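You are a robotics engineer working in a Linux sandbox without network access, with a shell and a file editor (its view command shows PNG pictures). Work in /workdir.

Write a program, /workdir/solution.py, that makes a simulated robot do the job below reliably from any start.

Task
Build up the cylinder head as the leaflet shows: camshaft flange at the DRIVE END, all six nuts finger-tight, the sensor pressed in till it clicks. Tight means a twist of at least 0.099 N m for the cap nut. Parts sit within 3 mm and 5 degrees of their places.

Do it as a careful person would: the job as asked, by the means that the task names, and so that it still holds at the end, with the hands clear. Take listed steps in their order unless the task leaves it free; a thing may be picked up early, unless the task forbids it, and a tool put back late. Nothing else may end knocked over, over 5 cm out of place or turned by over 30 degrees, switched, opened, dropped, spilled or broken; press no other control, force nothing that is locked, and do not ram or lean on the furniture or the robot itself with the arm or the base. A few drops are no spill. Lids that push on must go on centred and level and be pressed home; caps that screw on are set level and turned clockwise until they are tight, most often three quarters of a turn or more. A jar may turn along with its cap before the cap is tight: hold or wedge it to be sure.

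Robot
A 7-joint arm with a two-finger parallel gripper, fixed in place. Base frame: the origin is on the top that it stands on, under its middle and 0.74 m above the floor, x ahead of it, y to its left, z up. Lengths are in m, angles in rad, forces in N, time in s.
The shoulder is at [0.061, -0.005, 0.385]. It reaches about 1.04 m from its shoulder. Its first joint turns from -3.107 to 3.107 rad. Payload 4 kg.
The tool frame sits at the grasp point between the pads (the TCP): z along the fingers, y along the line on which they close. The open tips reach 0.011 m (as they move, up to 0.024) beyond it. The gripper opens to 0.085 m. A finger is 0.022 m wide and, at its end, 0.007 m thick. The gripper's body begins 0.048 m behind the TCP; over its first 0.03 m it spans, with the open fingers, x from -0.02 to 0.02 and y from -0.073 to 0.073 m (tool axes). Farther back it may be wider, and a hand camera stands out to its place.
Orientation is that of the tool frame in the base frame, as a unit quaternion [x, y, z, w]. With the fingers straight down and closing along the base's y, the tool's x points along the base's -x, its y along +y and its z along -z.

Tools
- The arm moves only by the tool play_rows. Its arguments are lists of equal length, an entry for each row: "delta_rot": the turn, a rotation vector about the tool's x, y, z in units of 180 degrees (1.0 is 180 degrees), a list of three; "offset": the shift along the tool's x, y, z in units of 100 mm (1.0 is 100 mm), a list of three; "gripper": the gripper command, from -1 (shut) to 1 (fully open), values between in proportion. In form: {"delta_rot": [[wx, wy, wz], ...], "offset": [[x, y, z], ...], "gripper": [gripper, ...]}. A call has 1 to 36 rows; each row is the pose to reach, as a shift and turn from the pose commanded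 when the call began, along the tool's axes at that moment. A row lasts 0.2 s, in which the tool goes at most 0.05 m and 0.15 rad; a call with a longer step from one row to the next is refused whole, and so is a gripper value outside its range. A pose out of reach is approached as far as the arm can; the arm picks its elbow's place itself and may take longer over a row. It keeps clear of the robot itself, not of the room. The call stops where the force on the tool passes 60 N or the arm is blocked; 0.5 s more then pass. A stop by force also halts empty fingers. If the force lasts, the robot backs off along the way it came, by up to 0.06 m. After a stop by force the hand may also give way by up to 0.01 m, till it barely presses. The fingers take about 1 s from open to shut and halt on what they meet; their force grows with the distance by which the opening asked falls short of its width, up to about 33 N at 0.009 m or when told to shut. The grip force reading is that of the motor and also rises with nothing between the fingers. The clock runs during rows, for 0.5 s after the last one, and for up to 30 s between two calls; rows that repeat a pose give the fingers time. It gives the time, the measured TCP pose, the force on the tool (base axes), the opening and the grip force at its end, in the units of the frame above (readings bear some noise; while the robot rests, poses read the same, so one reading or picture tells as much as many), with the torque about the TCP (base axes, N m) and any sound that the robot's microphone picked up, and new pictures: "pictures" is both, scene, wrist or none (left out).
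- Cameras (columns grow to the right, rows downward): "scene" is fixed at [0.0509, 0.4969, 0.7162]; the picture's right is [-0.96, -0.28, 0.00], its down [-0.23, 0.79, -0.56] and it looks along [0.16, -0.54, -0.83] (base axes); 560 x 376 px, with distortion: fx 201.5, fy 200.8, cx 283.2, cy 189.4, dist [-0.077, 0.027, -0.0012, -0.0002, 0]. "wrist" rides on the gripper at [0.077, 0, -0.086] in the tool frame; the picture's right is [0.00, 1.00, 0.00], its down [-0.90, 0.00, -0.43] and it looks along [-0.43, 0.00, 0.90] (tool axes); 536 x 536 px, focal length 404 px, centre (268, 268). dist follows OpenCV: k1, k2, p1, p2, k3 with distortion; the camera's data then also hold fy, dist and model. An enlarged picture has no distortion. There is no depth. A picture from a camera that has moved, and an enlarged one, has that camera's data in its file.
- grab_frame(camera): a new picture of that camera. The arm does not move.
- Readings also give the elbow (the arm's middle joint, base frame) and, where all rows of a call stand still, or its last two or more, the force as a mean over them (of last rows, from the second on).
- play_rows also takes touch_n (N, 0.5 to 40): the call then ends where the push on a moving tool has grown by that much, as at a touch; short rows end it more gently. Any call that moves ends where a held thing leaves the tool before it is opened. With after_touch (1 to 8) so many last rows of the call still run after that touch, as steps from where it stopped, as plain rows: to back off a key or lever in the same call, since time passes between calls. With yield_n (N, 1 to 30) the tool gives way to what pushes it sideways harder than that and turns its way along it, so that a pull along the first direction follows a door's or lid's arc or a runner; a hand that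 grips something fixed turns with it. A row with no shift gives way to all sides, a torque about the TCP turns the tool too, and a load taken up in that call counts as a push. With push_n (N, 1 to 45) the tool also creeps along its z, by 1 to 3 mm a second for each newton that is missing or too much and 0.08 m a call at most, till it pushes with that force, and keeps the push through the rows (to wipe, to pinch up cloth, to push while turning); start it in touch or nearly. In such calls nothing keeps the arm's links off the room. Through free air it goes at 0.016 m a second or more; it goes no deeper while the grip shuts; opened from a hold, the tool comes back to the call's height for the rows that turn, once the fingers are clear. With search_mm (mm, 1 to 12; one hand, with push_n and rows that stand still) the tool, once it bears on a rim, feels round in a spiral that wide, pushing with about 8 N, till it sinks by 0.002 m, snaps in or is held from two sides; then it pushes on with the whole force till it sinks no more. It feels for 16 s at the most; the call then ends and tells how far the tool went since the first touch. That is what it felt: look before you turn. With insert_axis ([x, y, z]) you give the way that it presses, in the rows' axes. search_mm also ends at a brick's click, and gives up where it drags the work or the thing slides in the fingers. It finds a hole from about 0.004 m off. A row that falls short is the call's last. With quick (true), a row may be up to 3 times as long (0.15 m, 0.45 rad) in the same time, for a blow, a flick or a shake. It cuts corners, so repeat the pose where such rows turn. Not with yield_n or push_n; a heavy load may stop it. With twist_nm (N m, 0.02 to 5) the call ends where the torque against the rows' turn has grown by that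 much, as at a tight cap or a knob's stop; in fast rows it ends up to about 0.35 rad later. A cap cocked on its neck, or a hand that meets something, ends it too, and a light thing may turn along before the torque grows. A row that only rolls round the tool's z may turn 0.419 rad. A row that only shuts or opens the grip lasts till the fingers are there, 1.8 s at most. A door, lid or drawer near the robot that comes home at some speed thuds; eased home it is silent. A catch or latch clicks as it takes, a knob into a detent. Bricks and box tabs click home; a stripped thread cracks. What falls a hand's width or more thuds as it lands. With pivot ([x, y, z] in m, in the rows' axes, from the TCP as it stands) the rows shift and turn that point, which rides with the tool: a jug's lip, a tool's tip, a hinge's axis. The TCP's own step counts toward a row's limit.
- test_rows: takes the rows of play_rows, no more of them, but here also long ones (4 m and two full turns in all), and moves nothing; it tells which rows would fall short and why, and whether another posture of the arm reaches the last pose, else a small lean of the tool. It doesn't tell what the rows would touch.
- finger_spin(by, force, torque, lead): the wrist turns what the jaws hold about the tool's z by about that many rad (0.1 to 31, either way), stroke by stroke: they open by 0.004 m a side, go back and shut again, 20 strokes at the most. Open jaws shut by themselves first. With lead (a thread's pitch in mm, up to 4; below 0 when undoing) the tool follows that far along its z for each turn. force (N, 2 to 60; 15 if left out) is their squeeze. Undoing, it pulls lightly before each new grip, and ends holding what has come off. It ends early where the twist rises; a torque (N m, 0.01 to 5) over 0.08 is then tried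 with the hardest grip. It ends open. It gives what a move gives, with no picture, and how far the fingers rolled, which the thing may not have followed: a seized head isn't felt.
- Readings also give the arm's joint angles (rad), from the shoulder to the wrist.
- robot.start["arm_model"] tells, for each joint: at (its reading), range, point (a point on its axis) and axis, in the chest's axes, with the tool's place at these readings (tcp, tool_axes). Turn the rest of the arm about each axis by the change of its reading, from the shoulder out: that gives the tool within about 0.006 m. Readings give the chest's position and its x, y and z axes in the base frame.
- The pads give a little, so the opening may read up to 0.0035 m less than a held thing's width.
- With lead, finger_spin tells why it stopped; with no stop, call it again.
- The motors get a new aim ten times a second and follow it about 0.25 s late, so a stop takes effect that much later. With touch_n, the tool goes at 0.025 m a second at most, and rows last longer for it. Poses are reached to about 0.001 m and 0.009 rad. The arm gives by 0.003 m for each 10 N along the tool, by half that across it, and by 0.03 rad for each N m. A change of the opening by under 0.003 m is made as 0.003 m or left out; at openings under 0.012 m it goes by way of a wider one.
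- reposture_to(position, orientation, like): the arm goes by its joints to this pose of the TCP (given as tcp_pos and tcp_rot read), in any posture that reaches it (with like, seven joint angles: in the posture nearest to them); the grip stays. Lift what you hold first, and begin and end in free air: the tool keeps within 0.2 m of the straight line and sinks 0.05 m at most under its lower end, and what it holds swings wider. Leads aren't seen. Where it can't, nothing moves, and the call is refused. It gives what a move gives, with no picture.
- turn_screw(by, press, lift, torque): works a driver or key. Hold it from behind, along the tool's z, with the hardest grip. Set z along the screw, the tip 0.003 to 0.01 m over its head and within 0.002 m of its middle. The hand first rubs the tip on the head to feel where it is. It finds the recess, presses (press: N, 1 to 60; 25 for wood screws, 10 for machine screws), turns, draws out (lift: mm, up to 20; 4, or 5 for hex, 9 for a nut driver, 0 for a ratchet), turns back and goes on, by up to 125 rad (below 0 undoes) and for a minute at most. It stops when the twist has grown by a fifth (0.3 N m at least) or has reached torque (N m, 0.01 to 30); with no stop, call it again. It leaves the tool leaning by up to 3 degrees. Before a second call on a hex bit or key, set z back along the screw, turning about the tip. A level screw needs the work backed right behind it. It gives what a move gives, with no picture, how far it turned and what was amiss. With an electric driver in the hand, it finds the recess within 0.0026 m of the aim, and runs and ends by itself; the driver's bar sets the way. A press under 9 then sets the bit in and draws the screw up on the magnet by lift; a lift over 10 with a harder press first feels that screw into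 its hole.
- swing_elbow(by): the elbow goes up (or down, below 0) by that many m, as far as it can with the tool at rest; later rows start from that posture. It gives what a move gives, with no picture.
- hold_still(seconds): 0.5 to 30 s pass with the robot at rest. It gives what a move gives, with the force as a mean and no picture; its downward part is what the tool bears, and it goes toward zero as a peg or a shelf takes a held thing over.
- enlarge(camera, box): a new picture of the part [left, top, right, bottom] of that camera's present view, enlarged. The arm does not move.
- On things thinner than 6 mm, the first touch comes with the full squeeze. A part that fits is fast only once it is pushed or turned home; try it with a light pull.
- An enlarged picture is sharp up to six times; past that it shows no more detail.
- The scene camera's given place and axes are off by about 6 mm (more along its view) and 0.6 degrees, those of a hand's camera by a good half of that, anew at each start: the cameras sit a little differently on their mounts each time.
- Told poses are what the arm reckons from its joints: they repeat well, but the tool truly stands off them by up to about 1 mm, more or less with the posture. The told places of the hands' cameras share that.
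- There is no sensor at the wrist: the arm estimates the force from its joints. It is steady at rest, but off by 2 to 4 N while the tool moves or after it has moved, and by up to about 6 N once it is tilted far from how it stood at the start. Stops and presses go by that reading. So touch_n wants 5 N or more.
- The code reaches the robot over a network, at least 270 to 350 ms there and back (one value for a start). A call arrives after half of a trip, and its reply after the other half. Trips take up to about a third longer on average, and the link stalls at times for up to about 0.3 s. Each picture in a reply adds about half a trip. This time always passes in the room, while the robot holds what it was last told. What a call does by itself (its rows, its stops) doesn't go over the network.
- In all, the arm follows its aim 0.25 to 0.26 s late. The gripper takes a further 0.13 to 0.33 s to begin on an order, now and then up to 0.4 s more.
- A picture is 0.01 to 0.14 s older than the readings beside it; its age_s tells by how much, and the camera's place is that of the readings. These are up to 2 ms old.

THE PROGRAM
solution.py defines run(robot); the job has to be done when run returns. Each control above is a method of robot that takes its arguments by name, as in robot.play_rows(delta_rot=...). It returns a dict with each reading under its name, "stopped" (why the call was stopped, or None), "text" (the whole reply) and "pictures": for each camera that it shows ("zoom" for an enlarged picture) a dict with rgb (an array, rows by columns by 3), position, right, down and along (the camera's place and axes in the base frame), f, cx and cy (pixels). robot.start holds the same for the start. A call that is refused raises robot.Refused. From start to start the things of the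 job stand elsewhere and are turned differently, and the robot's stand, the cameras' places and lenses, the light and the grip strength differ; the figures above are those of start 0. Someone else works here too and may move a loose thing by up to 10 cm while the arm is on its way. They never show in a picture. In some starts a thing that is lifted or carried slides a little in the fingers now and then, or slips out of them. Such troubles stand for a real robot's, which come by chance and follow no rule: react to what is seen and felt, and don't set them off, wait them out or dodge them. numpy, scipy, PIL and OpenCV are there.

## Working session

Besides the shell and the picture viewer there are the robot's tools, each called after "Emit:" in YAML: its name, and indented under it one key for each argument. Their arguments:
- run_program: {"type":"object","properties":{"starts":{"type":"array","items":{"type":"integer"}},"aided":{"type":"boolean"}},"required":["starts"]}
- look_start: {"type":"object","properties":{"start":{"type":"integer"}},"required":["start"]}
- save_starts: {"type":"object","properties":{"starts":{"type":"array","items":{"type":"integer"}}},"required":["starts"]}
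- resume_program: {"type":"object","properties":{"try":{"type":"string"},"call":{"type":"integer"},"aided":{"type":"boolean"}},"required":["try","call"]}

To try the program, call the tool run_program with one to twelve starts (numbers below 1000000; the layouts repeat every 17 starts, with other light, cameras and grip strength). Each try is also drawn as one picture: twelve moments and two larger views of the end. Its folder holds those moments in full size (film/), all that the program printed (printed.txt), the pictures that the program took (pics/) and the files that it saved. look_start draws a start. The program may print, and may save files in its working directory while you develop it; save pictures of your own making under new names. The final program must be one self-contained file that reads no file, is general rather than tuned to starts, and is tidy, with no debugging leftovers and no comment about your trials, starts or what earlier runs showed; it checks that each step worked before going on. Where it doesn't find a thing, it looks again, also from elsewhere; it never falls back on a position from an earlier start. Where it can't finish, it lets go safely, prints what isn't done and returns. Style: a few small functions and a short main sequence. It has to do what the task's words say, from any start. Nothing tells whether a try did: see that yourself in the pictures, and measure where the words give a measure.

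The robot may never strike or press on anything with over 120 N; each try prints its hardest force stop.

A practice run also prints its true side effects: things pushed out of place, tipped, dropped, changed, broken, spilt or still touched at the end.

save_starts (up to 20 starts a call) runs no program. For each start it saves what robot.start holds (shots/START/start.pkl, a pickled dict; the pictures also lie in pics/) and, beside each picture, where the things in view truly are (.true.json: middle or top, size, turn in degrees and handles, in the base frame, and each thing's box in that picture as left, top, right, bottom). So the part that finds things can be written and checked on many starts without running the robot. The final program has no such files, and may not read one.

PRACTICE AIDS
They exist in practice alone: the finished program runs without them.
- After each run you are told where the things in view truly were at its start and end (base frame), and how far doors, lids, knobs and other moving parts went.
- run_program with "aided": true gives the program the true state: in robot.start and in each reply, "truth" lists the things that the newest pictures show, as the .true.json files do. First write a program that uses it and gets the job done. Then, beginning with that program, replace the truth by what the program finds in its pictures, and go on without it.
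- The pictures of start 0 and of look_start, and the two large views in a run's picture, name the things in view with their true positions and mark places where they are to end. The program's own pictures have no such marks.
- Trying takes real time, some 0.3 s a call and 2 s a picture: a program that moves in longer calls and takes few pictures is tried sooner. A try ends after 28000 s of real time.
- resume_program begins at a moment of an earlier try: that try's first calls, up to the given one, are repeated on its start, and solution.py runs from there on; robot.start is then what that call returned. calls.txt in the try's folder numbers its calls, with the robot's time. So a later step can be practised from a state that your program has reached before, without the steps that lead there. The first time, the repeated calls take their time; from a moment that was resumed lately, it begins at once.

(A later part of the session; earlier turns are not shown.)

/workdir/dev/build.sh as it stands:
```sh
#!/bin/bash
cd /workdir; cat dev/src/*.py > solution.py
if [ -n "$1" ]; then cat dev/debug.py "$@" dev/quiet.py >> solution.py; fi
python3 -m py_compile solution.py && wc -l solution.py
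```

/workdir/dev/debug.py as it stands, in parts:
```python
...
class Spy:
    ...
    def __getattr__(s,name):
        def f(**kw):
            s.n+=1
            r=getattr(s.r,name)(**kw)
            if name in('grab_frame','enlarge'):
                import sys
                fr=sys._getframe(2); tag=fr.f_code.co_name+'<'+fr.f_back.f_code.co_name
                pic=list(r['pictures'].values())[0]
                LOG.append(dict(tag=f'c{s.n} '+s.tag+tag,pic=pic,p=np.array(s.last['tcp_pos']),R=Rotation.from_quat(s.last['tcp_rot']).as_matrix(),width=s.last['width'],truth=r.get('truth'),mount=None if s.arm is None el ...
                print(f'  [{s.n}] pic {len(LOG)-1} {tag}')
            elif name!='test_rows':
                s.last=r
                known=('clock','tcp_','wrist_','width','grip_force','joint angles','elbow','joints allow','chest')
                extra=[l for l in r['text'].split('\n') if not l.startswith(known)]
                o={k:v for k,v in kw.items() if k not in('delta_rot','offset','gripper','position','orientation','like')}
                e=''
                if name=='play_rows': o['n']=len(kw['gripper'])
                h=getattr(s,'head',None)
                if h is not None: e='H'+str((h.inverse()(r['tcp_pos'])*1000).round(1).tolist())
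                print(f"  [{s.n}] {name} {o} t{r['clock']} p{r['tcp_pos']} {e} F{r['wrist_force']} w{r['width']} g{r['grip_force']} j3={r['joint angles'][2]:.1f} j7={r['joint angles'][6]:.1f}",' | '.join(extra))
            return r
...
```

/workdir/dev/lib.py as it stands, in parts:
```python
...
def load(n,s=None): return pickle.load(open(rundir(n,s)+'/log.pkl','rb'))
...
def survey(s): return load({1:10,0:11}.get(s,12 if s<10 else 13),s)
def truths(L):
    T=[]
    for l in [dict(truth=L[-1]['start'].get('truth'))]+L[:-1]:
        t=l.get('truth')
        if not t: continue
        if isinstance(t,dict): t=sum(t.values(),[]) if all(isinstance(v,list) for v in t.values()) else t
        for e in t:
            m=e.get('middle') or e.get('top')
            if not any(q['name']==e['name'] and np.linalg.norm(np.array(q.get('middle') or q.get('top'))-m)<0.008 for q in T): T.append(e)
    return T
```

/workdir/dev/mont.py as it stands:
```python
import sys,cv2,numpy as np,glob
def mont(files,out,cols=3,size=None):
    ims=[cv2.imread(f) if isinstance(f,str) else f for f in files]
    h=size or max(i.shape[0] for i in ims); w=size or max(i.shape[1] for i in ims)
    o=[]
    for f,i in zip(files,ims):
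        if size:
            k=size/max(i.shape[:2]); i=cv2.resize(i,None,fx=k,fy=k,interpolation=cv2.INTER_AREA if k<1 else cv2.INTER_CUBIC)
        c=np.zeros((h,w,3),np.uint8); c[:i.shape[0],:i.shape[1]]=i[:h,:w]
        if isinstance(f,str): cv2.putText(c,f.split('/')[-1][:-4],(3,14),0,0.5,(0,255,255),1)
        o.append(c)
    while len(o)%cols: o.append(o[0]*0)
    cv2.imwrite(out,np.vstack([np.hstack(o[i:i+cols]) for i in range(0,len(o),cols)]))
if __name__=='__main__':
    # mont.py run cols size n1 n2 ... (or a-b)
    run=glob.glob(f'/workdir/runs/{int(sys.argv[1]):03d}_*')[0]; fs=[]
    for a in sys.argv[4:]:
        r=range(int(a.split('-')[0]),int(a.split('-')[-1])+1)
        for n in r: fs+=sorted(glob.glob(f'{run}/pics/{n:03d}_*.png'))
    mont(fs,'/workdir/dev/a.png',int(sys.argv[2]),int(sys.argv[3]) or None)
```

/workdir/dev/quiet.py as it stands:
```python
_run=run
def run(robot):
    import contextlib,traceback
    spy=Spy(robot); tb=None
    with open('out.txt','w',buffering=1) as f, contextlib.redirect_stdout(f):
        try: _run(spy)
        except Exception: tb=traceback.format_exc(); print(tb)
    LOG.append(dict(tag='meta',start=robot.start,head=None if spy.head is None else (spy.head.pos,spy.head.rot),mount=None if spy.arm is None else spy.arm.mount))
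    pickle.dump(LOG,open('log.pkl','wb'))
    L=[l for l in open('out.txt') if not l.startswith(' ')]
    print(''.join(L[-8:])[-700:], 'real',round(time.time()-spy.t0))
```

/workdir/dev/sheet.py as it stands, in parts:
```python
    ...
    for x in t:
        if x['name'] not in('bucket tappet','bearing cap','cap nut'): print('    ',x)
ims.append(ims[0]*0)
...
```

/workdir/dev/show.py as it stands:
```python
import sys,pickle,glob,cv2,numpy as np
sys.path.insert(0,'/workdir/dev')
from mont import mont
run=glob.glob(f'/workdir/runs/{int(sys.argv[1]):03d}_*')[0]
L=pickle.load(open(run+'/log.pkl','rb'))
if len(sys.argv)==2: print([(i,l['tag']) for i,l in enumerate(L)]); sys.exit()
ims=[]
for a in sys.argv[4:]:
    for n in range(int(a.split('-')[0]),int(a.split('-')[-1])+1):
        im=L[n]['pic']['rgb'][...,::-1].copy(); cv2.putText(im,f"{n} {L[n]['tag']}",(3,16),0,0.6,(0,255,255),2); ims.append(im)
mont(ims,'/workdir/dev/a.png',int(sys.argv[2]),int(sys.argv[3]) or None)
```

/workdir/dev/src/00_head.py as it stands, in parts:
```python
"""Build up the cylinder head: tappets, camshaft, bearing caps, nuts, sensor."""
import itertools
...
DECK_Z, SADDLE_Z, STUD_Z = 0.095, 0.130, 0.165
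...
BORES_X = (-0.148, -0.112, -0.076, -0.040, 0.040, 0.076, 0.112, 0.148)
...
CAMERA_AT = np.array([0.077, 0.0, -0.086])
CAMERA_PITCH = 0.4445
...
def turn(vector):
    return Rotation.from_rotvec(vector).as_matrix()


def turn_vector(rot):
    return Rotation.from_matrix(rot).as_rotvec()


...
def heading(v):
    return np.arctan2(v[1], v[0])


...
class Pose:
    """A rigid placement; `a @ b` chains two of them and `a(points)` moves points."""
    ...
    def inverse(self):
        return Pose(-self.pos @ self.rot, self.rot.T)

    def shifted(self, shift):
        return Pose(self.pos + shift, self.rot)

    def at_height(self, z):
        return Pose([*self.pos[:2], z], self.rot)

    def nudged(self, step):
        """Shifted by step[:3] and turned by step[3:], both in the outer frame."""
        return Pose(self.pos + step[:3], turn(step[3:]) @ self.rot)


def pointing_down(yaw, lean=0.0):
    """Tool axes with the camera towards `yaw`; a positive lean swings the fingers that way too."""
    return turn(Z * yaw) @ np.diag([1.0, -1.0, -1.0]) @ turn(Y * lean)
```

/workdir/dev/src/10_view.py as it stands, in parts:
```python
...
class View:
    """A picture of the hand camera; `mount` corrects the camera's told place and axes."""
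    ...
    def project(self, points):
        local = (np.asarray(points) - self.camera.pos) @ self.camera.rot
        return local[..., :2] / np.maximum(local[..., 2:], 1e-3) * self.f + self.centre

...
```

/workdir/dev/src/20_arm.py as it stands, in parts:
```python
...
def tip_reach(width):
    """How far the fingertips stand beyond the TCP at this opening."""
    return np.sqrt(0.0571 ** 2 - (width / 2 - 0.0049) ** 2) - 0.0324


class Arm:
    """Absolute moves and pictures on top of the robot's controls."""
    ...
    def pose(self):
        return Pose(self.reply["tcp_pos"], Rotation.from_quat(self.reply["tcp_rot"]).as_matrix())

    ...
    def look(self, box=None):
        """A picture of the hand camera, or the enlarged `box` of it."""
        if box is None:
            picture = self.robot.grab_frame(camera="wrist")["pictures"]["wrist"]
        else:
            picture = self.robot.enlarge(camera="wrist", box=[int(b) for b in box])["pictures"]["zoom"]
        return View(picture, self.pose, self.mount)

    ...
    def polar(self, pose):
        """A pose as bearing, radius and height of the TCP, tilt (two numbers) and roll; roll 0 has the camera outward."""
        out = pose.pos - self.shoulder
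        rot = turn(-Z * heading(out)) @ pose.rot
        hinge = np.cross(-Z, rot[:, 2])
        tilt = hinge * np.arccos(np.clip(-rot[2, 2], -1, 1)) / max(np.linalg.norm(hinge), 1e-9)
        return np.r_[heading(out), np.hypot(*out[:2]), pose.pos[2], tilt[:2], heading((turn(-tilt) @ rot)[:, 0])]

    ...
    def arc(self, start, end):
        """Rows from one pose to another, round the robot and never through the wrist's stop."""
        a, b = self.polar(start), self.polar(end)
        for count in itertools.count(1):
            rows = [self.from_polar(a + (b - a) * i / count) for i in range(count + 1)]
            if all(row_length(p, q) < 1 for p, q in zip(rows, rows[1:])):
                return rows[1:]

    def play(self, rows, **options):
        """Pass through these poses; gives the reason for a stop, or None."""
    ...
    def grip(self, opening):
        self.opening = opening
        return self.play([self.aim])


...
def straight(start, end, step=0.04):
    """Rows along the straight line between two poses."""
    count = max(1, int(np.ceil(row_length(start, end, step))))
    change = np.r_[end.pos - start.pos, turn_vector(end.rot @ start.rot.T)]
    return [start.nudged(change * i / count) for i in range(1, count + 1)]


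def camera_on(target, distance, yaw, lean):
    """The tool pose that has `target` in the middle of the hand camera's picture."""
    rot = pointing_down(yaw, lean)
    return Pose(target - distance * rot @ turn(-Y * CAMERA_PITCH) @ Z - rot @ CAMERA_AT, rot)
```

```bash
cd /workdir && sed -i "s/m=e.get('middle') or e.get('top')/m=e['centre']/; s/np.array(q.get('middle') or q.get('top'))/np.array(q['centre'])/" dev/lib.py && cat > dev/t.py <<'E'
exec(open('/workdir/dev/lib.py').read())
import collections
N=17; W=520
tiles=[]
DB={}
for s in range(17):
    L=survey(s); T=truths(L); head=Pose(*L[-1]['head']); DB[s]=dict(T=T,head=L[-1]['head'])
    c=collections.Counter(t['name'] for t in T)
    im=np.full((W,W,3),255,np.uint8)
    def px(p): 
        q=head.inverse()(np.r_[p[:2],0]); return (int(W/2+q[0]*380),int(W/2*0.9+q[1]*380))
    def box(cn,sz,yaw,col):
        R=turn(Z*np.radians(yaw)); P=[px(np.array(cn)+R@np.array([a*sz[0]/2,b*sz[1]/2,0])) for a,b in((1,1),(1,-1),(-1,-1),(-1,1))]
        cv2.polylines(im,[np.array(P)],True,col,1)
    box(head.pos,[0.424,0.134],np.degrees(heading(head.rot[:,0])),(0,0,0))
    box([0,0.04,0],[0.24,0.36],0,(128,128,128)); cv2.circle(im,px(np.array([0.06,0,0])),3,(0,0,0),-1); cv2.circle(im,px(np.array([0.06,0,0])),int(.8*380),(200,200,200),1)
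    for t in T:
        col={'bucket tappet':(255,0,0),'cap nut':(0,140,255),'bearing cap':(0,150,0),'camshaft sensor':(0,0,255)}.get(t['name'],(120,0,120))
        box(t['centre'],t['size'],t['yaw'],col)
    cv2.putText(im,f"{s}: t{c['bucket tappet']} c{c['bearing cap']} n{c['cap nut']} s{c['camshaft sensor']}",(5,20),0,0.6,(0,0,0),2)
    tiles.append(im[20*0:420])
    sen=[t for t in T if t['name']=='camshaft sensor']; lf=[t for t in T if 'leaflet' in t['name']]
    print(s,[(t['centre'],t['tilt'],t['size']) for t in sen],[(t['centre'],t['size'],t['yaw'],t['tilt']) for t in lf], [(t['name'],t['tilt']) for t in T if t['tilt']>3 and t['name'] in('bucket tappet','cap nut','bearing cap','camshaft')])
pickle.dump(DB,open('dev/db.pkl','wb'))
tiles.append(tiles[0]*0)
cv2.imwrite('dev/a.png',np.vstack([np.hstack(tiles[i:i+3]) for i in range(0,9,3)]))
cv2.imwrite('dev/b.png',np.vstack([np.hstack(tiles[i:i+3]) for i in range(9,18,3)]))
print(set(t['name'] for s in DB for t in DB[s]['T']))
E
python3 dev/t.py
```

```text
0 [] [] []
1 [] [] []
2 [] [] [('bucket tappet', 12)]
3 [([0.303, -0.207, 0.014], 95, [0.023, 0.023, 0.046])] [] [('bearing cap', 4)]
4 [([0.141, -0.242, 0.011], 95, [0.023, 0.023, 0.046])] [([0.282, 0.268, 0.133], [0.42, 0.193, 0.265], 60.0, 0)] []
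5 [([0.389, 0.087, 0.011], 95, [0.023, 0.023, 0.046])] [] [('bucket tappet', 6), ('bucket tappet', 6), ('camshaft', 37)]
6 [([0.147, -0.017, 0.011], 95, [0.023, 0.023, 0.046])] [([0.036, 0.468, 0.133], [0.42, 0.193, 0.265], 88.0, 0)] []
7 [([0.32, -0.082, 0.014], 95, [0.023, 0.023, 0.046])] [] [('bucket tappet', 8)]
8 [([0.237, 0.031, 0.011], 95, [0.023, 0.023, 0.046])] [] [('bearing cap', 4)]
9 [([0.299, 0.029, 0.011], 95, [0.023, 0.023, 0.046])] [([-0.021, 0.545, 0.133], [0.42, 0.193, 0.265], 100.0, 0)] [('bucket tappet', 7)]
10 [] [] []
11 [([0.201, -0.358, 0.014], 95, [0.023, 0.023, 0.046])] [] [('bucket tappet', 7)]
12 [] [] [('cap nut', 13)]
13 [] [] []
14 [([0.159, -0.292, 0.014], 95, [0.023, 0.023, 0.046])] [] []
15 [([0.32, -0.02, 0.011], 95, [0.023, 0.023, 0.046])] [] [('bearing cap', 9)]
16 [] [] []
{'camshaft', 'camshaft sensor', 'bucket tappet', 'sensor stand', 'cap nut', 'camshaft rest', 'cylinder head leaflet', 'bearing cap'}
```

View /workdir/dev/a.png

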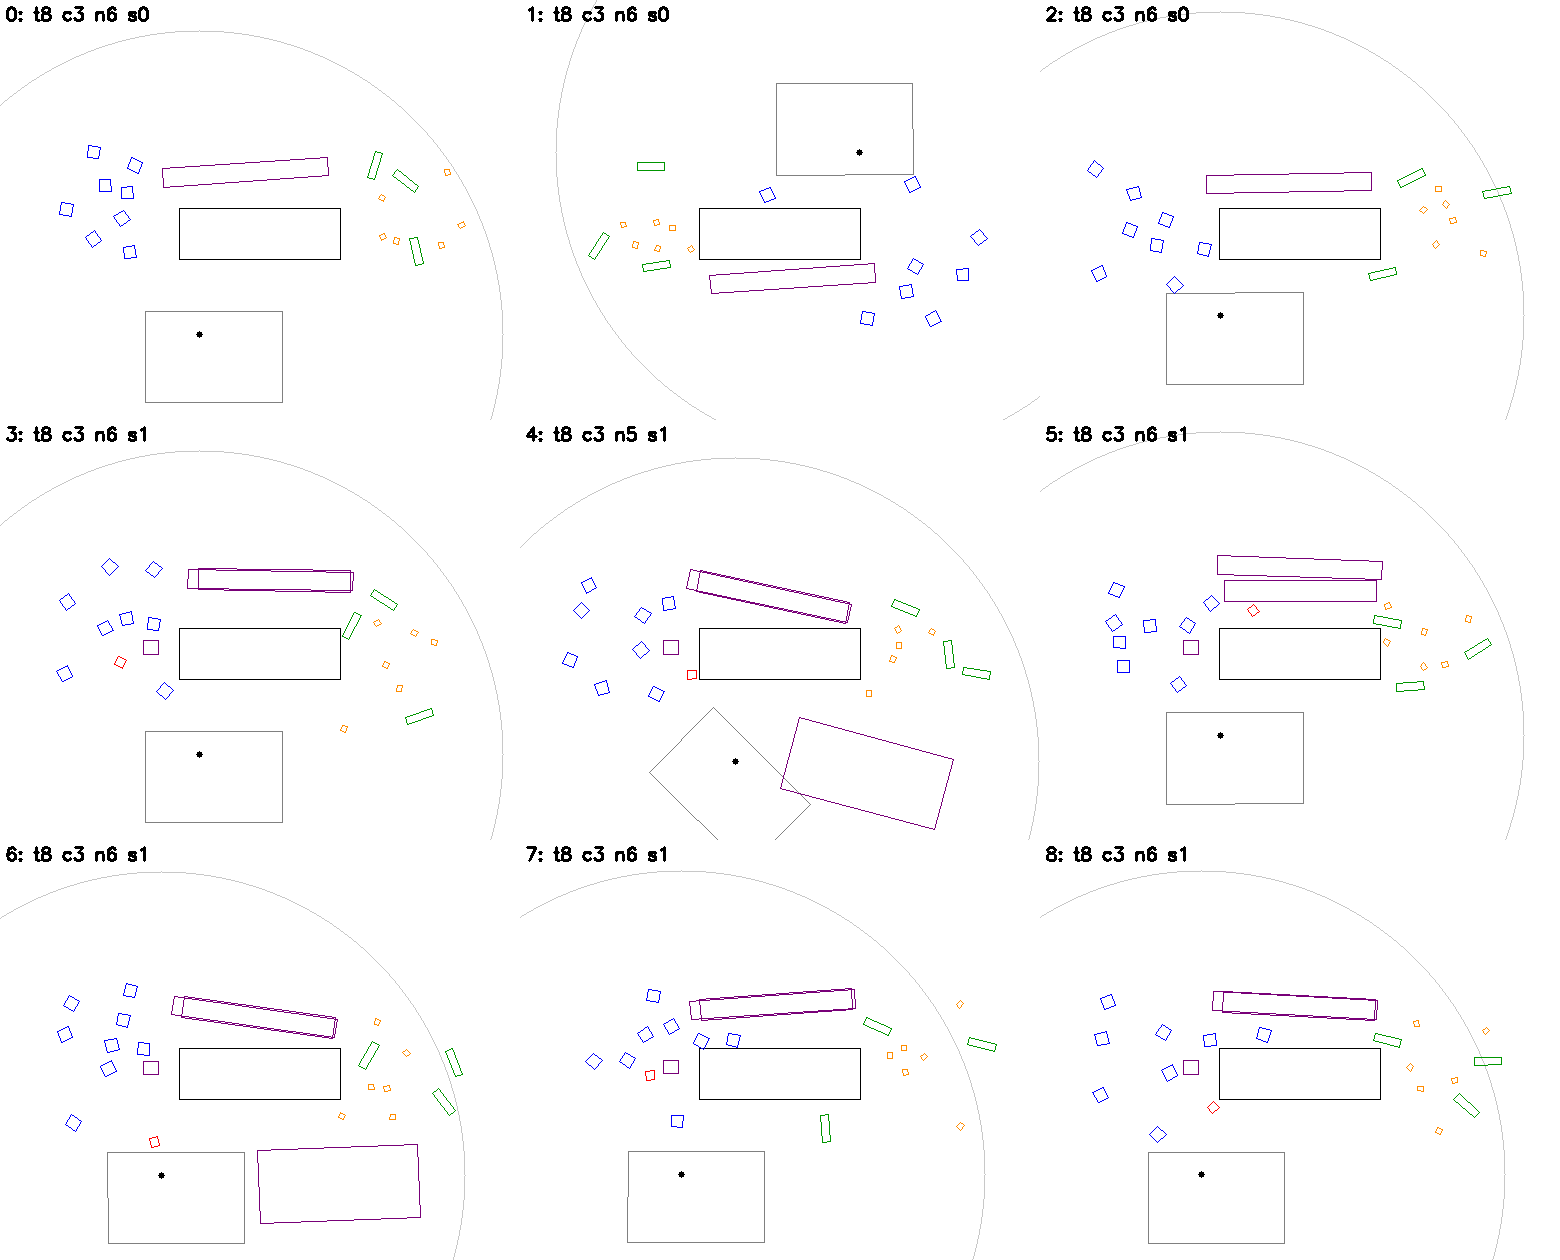

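View /workdir/dev/b.png

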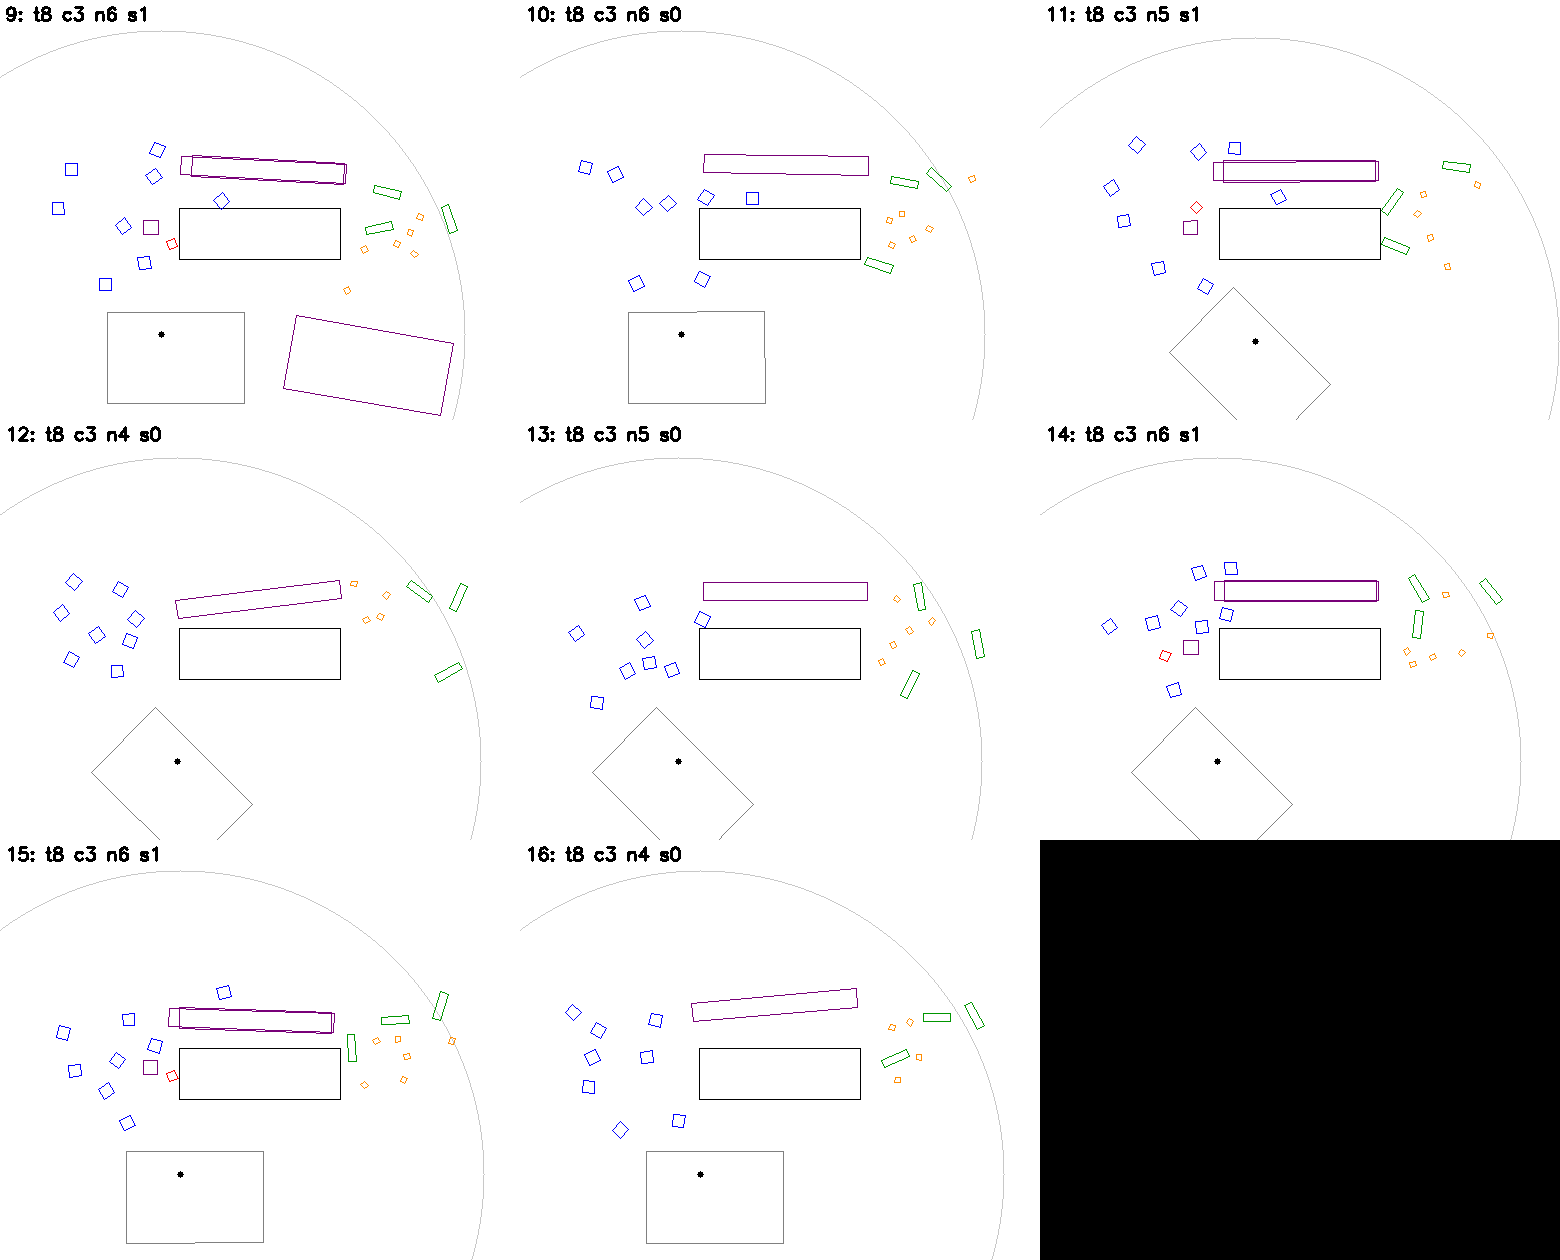

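```bash
cd /workdir && cat > dev/t.py <<'E'
exec(open('/workdir/dev/lib.py').read())
L=survey(7); print(len(L))
mont([l['pic']['rgb'][...,::-1].copy() for l in L[-10:-1]],'dev/a.png',3,None)
E
python3 dev/t.py
```

```text
16
```

View /workdir/dev/a.png

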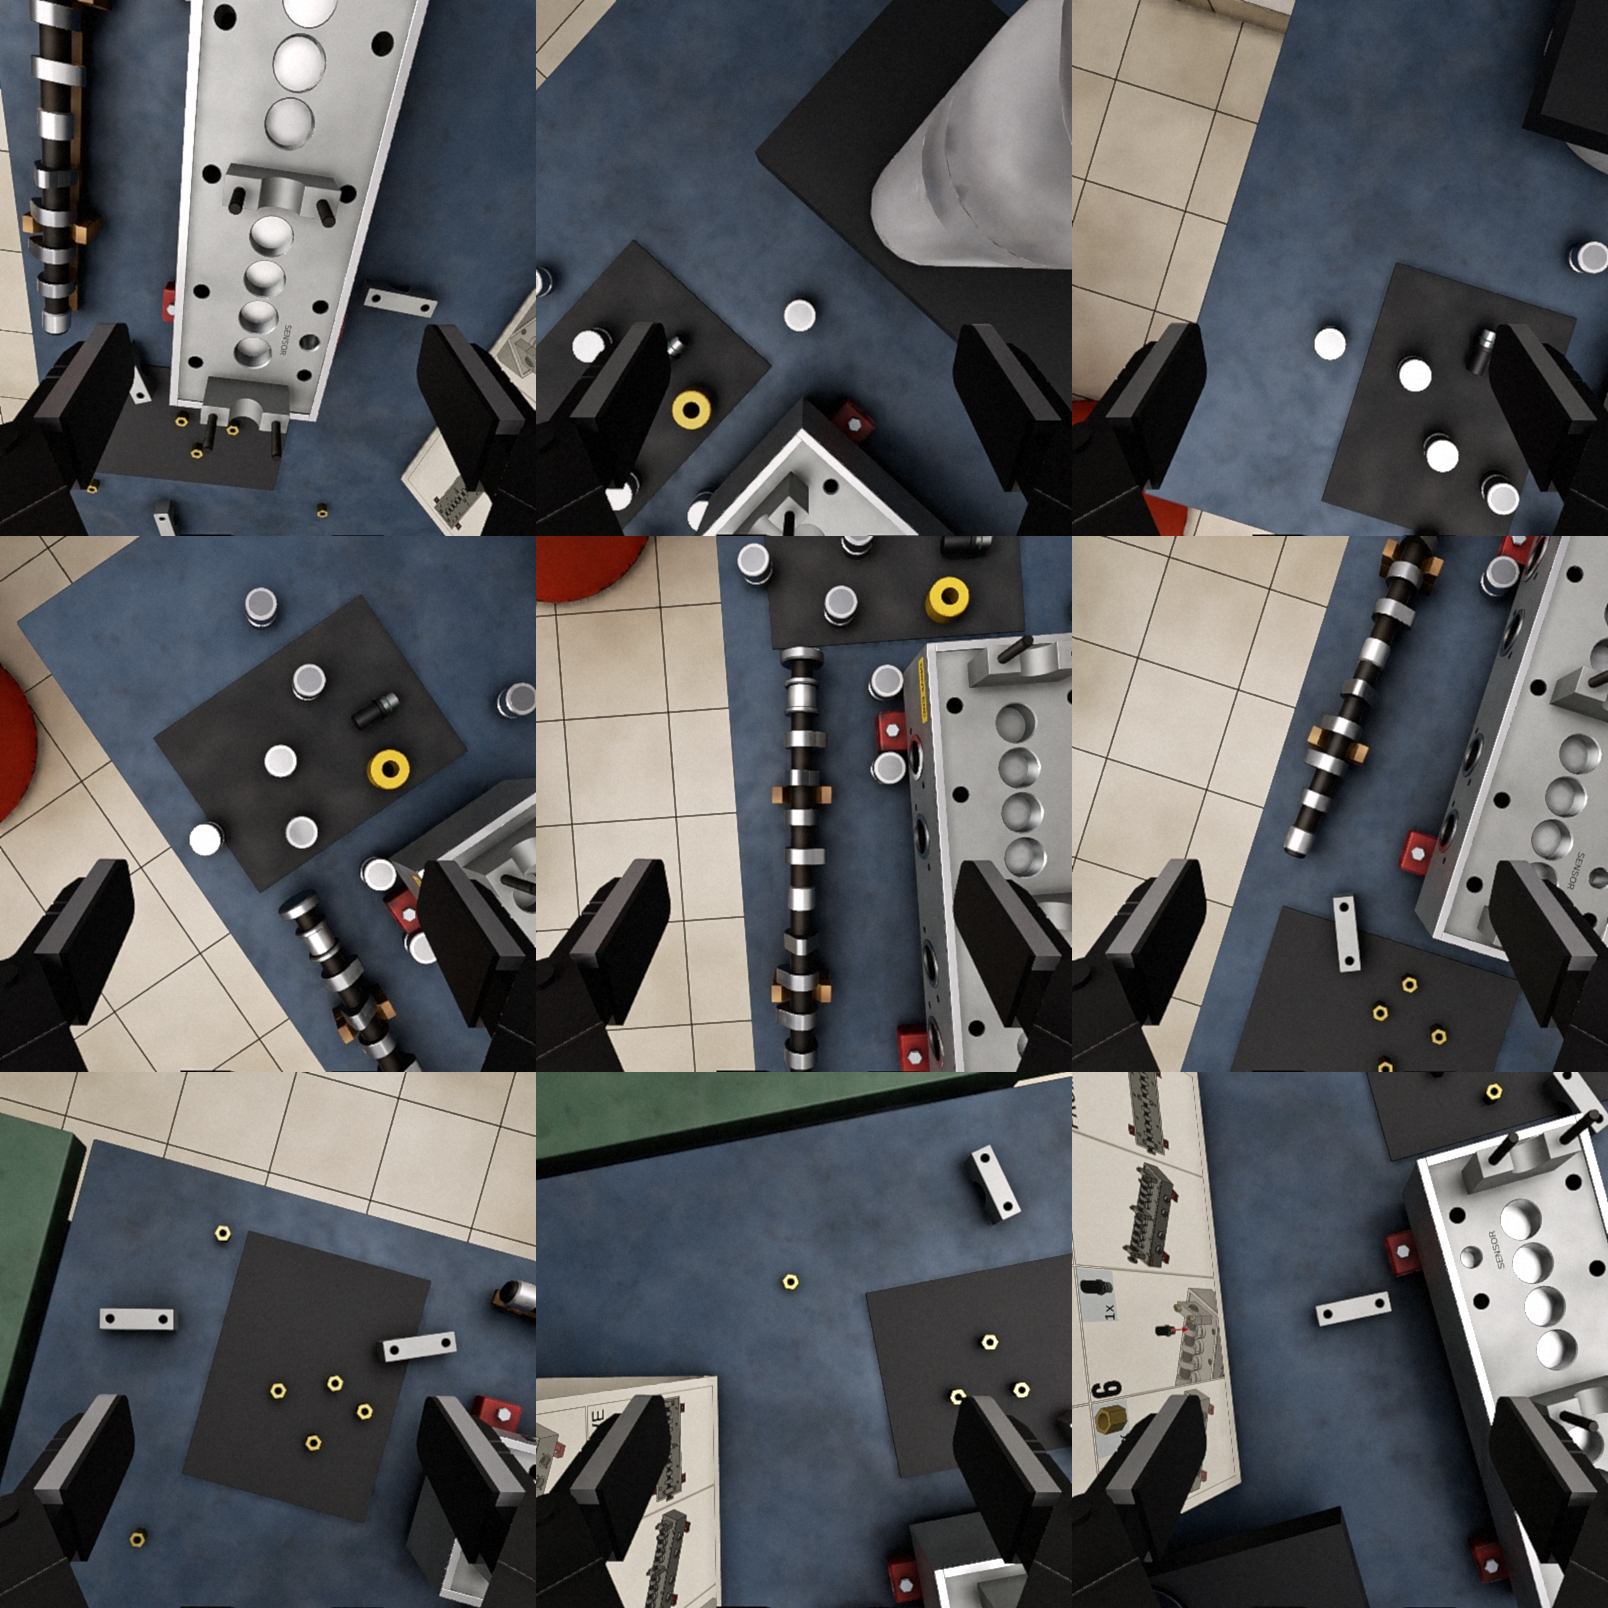

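```bash
cd /workdir && cat > dev/x0.py <<'E'
# experiment helpers (truth based)
import pickle
def setup(robot,s):
    st=pickle.load(open(f'/workdir/shots/{s}/start.pkl','rb'))
    for k in ('arm_model','chest position'):
        if k not in robot.start: robot.start[k]=st[k]
    db=pickle.load(open('/workdir/dev/db.pkl','rb'))[s]
    arm=Arm(robot); robot.arm=arm; head=Pose(*db['head']); robot.head=head
    arm.mount=np.array(db['mount']); arm.opening=0.085 if arm.width>0.08 else arm.width
    return arm,head,db['T']
def goto(arm,p,z=0.245):
    a=arm.aim.at_height(max(z,arm.aim.pos[2])); b=p.at_height(max(z,p.pos[2]))
    return arm.play(straight(arm.aim,a)+arm.arc(a,b)+straight(b,p)+[p])
def settle(arm,p,n=2):
    for i in range(n):
        e=np.r_[p.pos-arm.pose.pos,turn_vector(p.rot@arm.pose.rot.T)]
        if np.abs(e[:3]).max()<0.00015 and np.abs(e[3:]).max()<0.002: break
        arm.play([arm.aim.nudged(e)]*2)
def best_yaw(arm,pos,yaws):
    return min(yaws,key=lambda y:abs(arm.polar(Pose(pos,pointing_down(y)))[5]))
def zoom(arm,pos,r=0.04):
    v=View(arm.robot.start['pictures']['wrist'] if 0 else dict(rgb=np.zeros((2,2,3)),right=arm.pose.rot@Y,down=arm.pose.rot@turn(-Y*CAMERA_PITCH)@-X,along=arm.pose.rot@turn(-Y*CAMERA_PITCH)@Z,position=arm.pose(CAMERA_AT),f=404,cx=268,cy=268),arm.pose,arm.mount)
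    c=v.project(pos); h=max(45,404*r/np.linalg.norm(pos-v.camera.pos)); c=np.clip(c,h,536-h)
    return arm.look([*(c-h),*(c+h)])
E
cat > dev/t.py <<'E'
exec(open('/workdir/dev/lib.py').read())
DB=pickle.load(open('dev/db.pkl','rb'))
for s in DB: DB[s]['mount']=survey(s)[-1]['mount']
pickle.dump(DB,open('dev/db.pkl','wb'))
E
python3 dev/t.py
cat > dev/x1.py <<'E'
def run(robot):
    arm,head,T=setup(robot,0)
    taps=[t for t in T if t['name']=='bucket tappet']
    hy=heading(head.rot[:,0])
    errs=[(0,0),(0.001,0),(0,0.001),(0.002,0),(0,-0.002),(0,0),(0,0),(0,0)]
    for k,(t,bx) in enumerate(zip(taps,BORES_X)):
        top=np.r_[t['centre'][:2],t['foot_top_z'][1]]
        yaw=heading(top-arm.shoulder)
        g=Pose(top+Z*(tip_reach(0.031)-0.009),pointing_down(yaw))
        arm.opening=0.05
        goto(arm,g.shifted(Z*0.05))
        if k<2: arm.look(); zoom(arm,top)
        arm.play(straight(arm.aim,g)+[g]); settle(arm,g)
        arm.grip(0)
        if k<2: zoom(arm,top)
        b=head([bx+errs[k][0],errs[k][1],DECK_Z])
        yaw=best_yaw(arm,b,[hy,hy+np.pi])
        p=Pose(b+Z*(0.026+tip_reach(0.031)-0.009+0.004),pointing_down(yaw))
        goto(arm,p); settle(arm,p)
        if k<2: arm.look(); zoom(arm,b+Z*0.01)
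        print('insert',k,errs[k],arm.play(straight(arm.aim,p.shifted(-Z*0.019),0.004),touch_n=6))
        print(' depth',p.pos[2]-0.004-arm.pose.pos[2])
        arm.grip(0.045)
        arm.play(straight(arm.aim,p.shifted(Z*0.02)))
        if k<5: zoom(arm,b)
        if k<2:
            arm.grip(0.0)
            q=Pose(b+Z*(tip_reach(0)),p.rot)
            print('press',arm.play(straight(arm.aim,q,0.005),touch_n=8), arm.pose.pos[2]-tip_reach(0))
            arm.play(straight(arm.aim,p.shifted(Z*0.02)))
    goto(arm,camera_on(head([0,0,0.1]),0.35,best_yaw(arm,head.pos,[hy+1.57,hy-1.57]),0.2)); arm.look()
E
dev/build.sh dev/x0.py dev/x1.py
```

```text
405 solution.py
```

Emit:
run_program:
  starts: [0]
  aided: true

```text
start 0: the program ran to its end; ended at 218 s after 111 calls; force stops 0; side effects: none; picture: runs/014_start0/film.png
truly, at the start (base frame, m): bucket tappet middle [0.505, -0.169, 0.016], turned -159.0 degrees; bucket tappet middle [0.389, -0.349, 0.013], turned -80.0 degrees; bucket tappet middle [0.433, -0.189, 0.016], turned -93.0 degrees; bucket tappet middle [0.312, -0.278, 0.016], turned -126.0 degrees; bucket tappet middle [0.276, -0.183, 0.016], turned 174.0 degrees; bucket tappet middle [0.54, -0.277, 0.013], turned 99.0 degrees; bucket tappet middle [0.366, -0.203, 0.016], turned 55.0 degrees; bucket tappet middle [0.452, -0.247, 0.016], turned 88.0 degrees; camshaft middle [0.487, 0.122, 0.034], turned 86.0 degrees; bearing cap middle [0.505, 0.463, 0.014], turned -74.0 degrees; bearing cap middle [0.279, 0.572, 0.014], turned -102.0 degrees; bearing cap middle [0.464, 0.544, 0.014], turned 39.0 degrees; cap nut middle [0.306, 0.519, 0.009], turned 104.0 degrees; cap nut middle [0.295, 0.638, 0.006], turned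 -93.0 degrees; cap nut middle [0.487, 0.653, 0.006], turned -98.0 degrees; cap nut middle [0.348, 0.691, 0.006], turned -27.0 degrees
truly, at the end (base frame, m): bucket tappet middle [0.325, 0.012, 0.092], turned -48.0 degrees; bucket tappet middle [0.325, 0.048, 0.092], turned 57.0 degrees; bucket tappet middle [0.325, 0.084, 0.092], turned 26.0 degrees; bucket tappet middle [0.325, 0.118, 0.101], turned 12.0 degrees; bucket tappet middle [0.324, 0.198, 0.102], turned -56.0 degrees; bucket tappet middle [0.325, 0.237, 0.092], turned -143.0 degrees; bucket tappet middle [0.325, 0.272, 0.092], turned 179.0 degrees; bucket tappet middle [0.324, 0.308, 0.092], turned -148.0 degrees; camshaft middle [0.487, 0.122, 0.034], turned 86.0 degrees; bearing cap middle [0.505, 0.463, 0.014], turned -74.0 degrees; bearing cap middle [0.279, 0.572, 0.014], turned -102.0 degrees; bearing cap middle [0.464, 0.544, 0.014], turned 39.0 degrees; cap nut middle [0.306, 0.519, 0.009], turned 104.0 degrees; cap nut middle [0.295, 0.638, 0.006], turned -93.0 degrees; cap nut middle [0.487, 0.653, 0.006], turned -98.0 degrees; cap nut middle [0.348, 0.691, 0.006], turned -27.0 degrees
 changed by as much as was asked; the commanded pose now lies on the row's line, as far along as the tool got 0.1044106336825589
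insert 2 (0, 0.001) stopped in row 5: the force on the tool changed by as much as was asked; the commanded pose now lies on the row's line, as far along as the tool got
insert 3 (0.002, 0) stopped in row 3: the force on the tool changed by as much as was asked; the commanded pose now lies on the row's line, as far along as the tool got
insert 4 (0, -0.002) stopped in row 4: the force on the tool changed by as much as was asked; the commanded pose now lies on the row's line, as far along as the tool got
insert 5 (0, 0) None
insert 6 (0, 0) None
insert 7 (0, 0) None
 real 154
```

```bash
cd /workdir && cut -c1-230 runs/014_start0/out.txt | sed -n '1,32p;48,75p' | sed 's/the commanded pose.*//; s/play_rows//'; python3 dev/show.py 14 4 400 0-15
```

```text
  [1]  {'n': 26} t6.3 p[0.5055, -0.1689, 0.0936] H[-329.3, -180.9, 93.6] F[-0.5, 0.0, -1.2] w0.0504 g0.1 j3=0.0 j7=0.1 
  [2] pic 0 run<run
  [3] pic 1 zoom<run
  [4]  {'n': 3} t8.8 p[0.5051, -0.1691, 0.0437] H[-329.5, -180.5, 43.7] F[2.4, 0.6, 0.2] w0.0504 g0.0 j3=0.0 j7=0.1 
  [5]  {'n': 2} t10.0 p[0.5049, -0.1691, 0.0435] H[-329.5, -180.3, 43.5] F[1.5, 1.6, 1.8] w0.0504 g0.0 j3=0.0 j7=0.1 
  [6]  {'n': 2} t11.2 p[0.5049, -0.169, 0.0434] H[-329.4, -180.3, 43.4] F[1.5, 1.6, 1.8] w0.0504 g0.1 j3=0.0 j7=0.1 
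  [7]  {'n': 1} t12.9 p[0.5055, -0.1689, 0.0442] H[-329.3, -180.9, 44.2] F[1.2, -0.8, 0.3] w0.0307 g32.7 j3=0.0 j7=0.1 mean force: [1.23, -0.25, 0.37]
  [8] pic 2 zoom<run
  [9]  {'n': 24} t19.0 p[0.3246, 0.0124, 0.1402] H[-147.9, -0.1, 140.2] F[1.2, 2.0, -0.6] w0.0307 g32.7 j3=-0.2 j7=1.0 
  [10]  {'n': 2} t20.3 p[0.3245, 0.0121, 0.1388] H[-148.2, 0.0, 138.8] F[0.8, 1.6, -0.4] w0.0307 g32.8 j3=-0.2 j7=1.0 
  [11]  {'n': 2} t21.5 p[0.3246, 0.0123, 0.1397] H[-148.0, -0.1, 139.7] F[0.4, 1.8, -0.5] w0.0307 g32.8 j3=-0.2 j7=1.0 
  [12] pic 3 run<run
  [13] pic 4 zoom<run
  [14]  {'touch_n': 6, 'n': 5} t24.4 p[0.3247, 0.0121, 0.1205] H[-148.2, -0.2, 120.5] F[1.1, 1.0, 1.8] w0.0307 g33.1 j3=-0.1 j7=1.0 
insert 0 (0, 0) None
 depth 0.015220908634845043
  [15]  {'n': 1} t25.8 p[0.3247, 0.0121, 0.1206] H[-148.2, -0.2, 120.6] F[0.9, 1.1, 2.4] w0.0445 g0.1 j3=-0.1 j7=1.0 mean force: [0.95, 1.1, 2.23]
  [16]  {'n': 1} t26.9 p[0.3246, 0.0121, 0.1599] H[-148.2, -0.1, 159.9] F[1.3, 0.4, -1.6] w0.0448 g0.1 j3=-0.3 j7=1.1 
  [17] pic 5 zoom<run
  [18]  {'n': 1} t29.2 p[0.3245, 0.0122, 0.1594] H[-148.1, 0.0, 159.4] F[1.3, 0.3, -1.6] w0.0 g25.6 j3=-0.3 j7=1.1 mean force: [1.44, 0.28, -1.58]
  [19]  {'touch_n': 8, 'n': 9} t31.8 p[0.3242, 0.0113, 0.129] H[-149.0, 0.3, 129.0] F[1.0, 0.2, 0.9] w0.0 g24.8 j3=-0.2 j7=1.0 stopped in row 9: the force on the tool changed by as much as was asked; 
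press stopped in row 9: the force on the tool changed by as much as was asked; 
  [20]  {'n': 1} t32.8 p[0.3247, 0.0133, 0.1596] H[-147.0, -0.2, 159.6] F[1.2, 0.6, -2.1] w0.0 g24.9 j3=-0.3 j7=1.1 
  [21]  {'n': 25} t38.7 p[0.3898, -0.3482, 0.0898] H[-508.5, -65.2, 89.8] F[2.2, 0.3, 2.3] w0.0504 g0.1 j3=0.1 j7=0.2 
  [22] pic 6 run<run
  [23] pic 7 zoom<run
  [24]  {'n': 3} t41.1 p[0.3897, -0.3479, 0.0407] H[-508.2, -65.1, 40.7] F[2.8, 0.6, 1.3] w0.0504 g0.1 j3=0.1 j7=0.2 
  [25]  {'n': 2} t42.4 p[0.3892, -0.3493, 0.0404] H[-509.6, -64.6, 40.4] F[1.1, 0.5, 1.7] w0.0504 g0.0 j3=0.1 j7=0.2 
  [26]  {'n': 2} t43.6 p[0.3891, -0.3491, 0.0404] H[-509.4, -64.5, 40.4] F[2.7, -0.6, 0.6] w0.0504 g0.0 j3=0.1 j7=0.2 
  [27]  {'n': 1} t45.2 p[0.3892, -0.3491, 0.0404] H[-509.4, -64.6, 40.4] F[2.5, -0.5, 1.0] w0.0304 g32.8 j3=0.1 j7=0.2 mean force: [2.66, -0.52, 0.79]
  [28] pic 8 zoom<run
  [29]  {'n': 27} t52.0 p[0.3242, 0.0504, 0.1394] H[-109.9, 0.3, 139.4] F[2.2, 1.5, -0.6] w0.0304 g32.5 j3=-0.3 j7=0.9 
  [42]  {'n': 3} t72.9 p[0.4333, -0.1891, 0.0441] H[-349.4, -108.7, 44.1] F[1.7, 0.8, 0.5] w0.0504 g0.0 j3=0.0 j7=0.0 
  [43]  {'n': 2} t74.1 p[0.433, -0.1891, 0.0441] H[-349.4, -108.4, 44.1] F[1.8, 0.9, 0.6] w0.0504 g0.1 j3=0.0 j7=0.0 
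  [44]  {'n': 2} t75.3 p[0.433, -0.1891, 0.0441] H[-349.4, -108.4, 44.1] F[2.3, 0.1, 1.2] w0.0504 g0.0 j3=0.0 j7=0.0 
  [45]  {'n': 1} t77.5 p[0.4331, -0.1891, 0.0442] H[-349.4, -108.5, 44.2] F[2.0, 0.0, 1.4] w0.0307 g32.5 j3=0.0 j7=0.0 mean force: [2.15, 0.1, 1.3]
  [46]  {'n': 25} t83.3 p[0.323, 0.0849, 0.1395] H[-75.4, 1.5, 139.5] F[1.3, 0.3, -0.2] w0.0307 g32.6 j3=-0.3 j7=0.7 
  [47]  {'n': 2} t84.5 p[0.3237, 0.0839, 0.1392] H[-76.4, 0.8, 139.2] F[0.9, 0.8, -1.1] w0.0307 g33.1 j3=-0.3 j7=0.7 
  [48]  {'n': 2} t85.8 p[0.324, 0.0845, 0.1402] H[-75.8, 0.5, 140.2] F[1.2, 1.6, -0.7] w0.0307 g33.0 j3=-0.3 j7=0.7 
  [49]  {'touch_n': 6, 'n': 5} t87.8 p[0.3246, 0.0842, 0.1248] H[-76.1, -0.1, 124.8] F[1.7, 0.1, 0.6] w0.0307 g33.3 j3=-0.2 j7=0.7 stopped in row 5: the force on the tool changed by as much as was asked; the commanded pos
insert 2 (0, 0.001) stopped in row 5: the force on the tool changed by as much as was asked; 
 depth 0.010920908634845045
  [50]  {'n': 1} t89.2 p[0.3232, 0.0847, 0.125] H[-75.6, 1.3, 125.0] F[2.5, -0.2, 0.9] w0.0448 g0.0 j3=-0.2 j7=0.7 mean force: [2.35, -0.3, 0.7]
  [51]  {'n': 1} t90.2 p[0.3225, 0.0844, 0.1598] H[-75.9, 2.0, 159.8] F[1.5, 0.2, -0.9] w0.0448 g0.0 j3=-0.4 j7=0.8 
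  [52] pic 12 zoom<run
  [53]  {'n': 25} t96.6 p[0.3099, -0.2771, 0.092] H[-437.4, 14.7, 92.0] F[1.3, -0.4, 0.5] w0.0496 g0.1 j3=0.1 j7=0.2 
  [54]  {'n': 3} t98.0 p[0.3106, -0.2775, 0.0427] H[-437.8, 14.0, 42.7] F[0.2, 2.1, 1.4] w0.0496 g0.1 j3=0.0 j7=0.2 
  [55]  {'n': 2} t99.3 p[0.3117, -0.2779, 0.0429] H[-438.2, 12.9, 42.9] F[0.8, 1.4, 0.8] w0.0496 g0.2 j3=0.0 j7=0.2 
  [56]  {'n': 2} t100.5 p[0.3116, -0.278, 0.0437] H[-438.3, 13.0, 43.7] F[0.1, 0.7, 0.2] w0.0496 g0.1 j3=0.0 j7=0.2 
  [57]  {'n': 1} t102.3 p[0.3118, -0.2776, 0.0444] H[-437.9, 12.8, 44.4] F[0.8, 1.2, 0.7] w0.0304 g33.1 j3=0.0 j7=0.2 mean force: [0.79, 0.52, 0.52]
  [58]  {'n': 26} t108.4 p[0.3225, 0.1225, 0.1391] H[-37.8, 2.0, 139.1] F[1.2, 0.3, -0.2] w0.0304 g32.7 j3=-0.3 j7=0.6 
  [59]  {'n': 2} t109.6 p[0.3255, 0.1221, 0.1407] H[-38.2, -1.0, 140.7] F[1.0, 1.5, -1.1] w0.0304 g33.1 j3=-0.3 j7=0.6 
  [60]  {'n': 2} t110.9 p[0.324, 0.1228, 0.1391] H[-37.5, 0.5, 139.1] F[2.5, 0.5, -0.8] w0.0304 g32.6 j3=-0.3 j7=0.6 
  [61]  {'touch_n': 6, 'n': 5} t112.4 p[0.3246, 0.1218, 0.135] H[-38.5, -0.1, 135.0] F[1.8, 0.2, 0.4] w0.0304 g32.1 j3=-0.3 j7=0.6 stopped in row 3: the force on the tool changed by as much as was asked; the commanded pos
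insert 3 (0.002, 0) stopped in row 3: the force on the tool changed by as much as was asked; 
 depth 0.00072090863484503
  [62]  {'n': 1} t114.0 p[0.3242, 0.1229, 0.1349] H[-37.4, 0.3, 134.9] F[0.9, -0.5, -0.2] w0.0451 g0.0 j3=-0.3 j7=0.6 mean force: [1.29, -0.34, 0.05]
  [63]  {'n': 1} t115.0 p[0.3239, 0.1226, 0.1603] H[-37.7, 0.6, 160.3] F[-0.2, -0.4, -1.9] w0.0451 g0.0 j3=-0.4 j7=0.6 
  [64] pic 13 zoom<run
  [65]  {'n': 25} t121.4 p[0.2765, -0.1822, 0.093] H[-342.5, 48.1, 93.0] F[1.1, -0.6, -0.1] w0.0504 g0.0 j3=0.0 j7=0.1 
```

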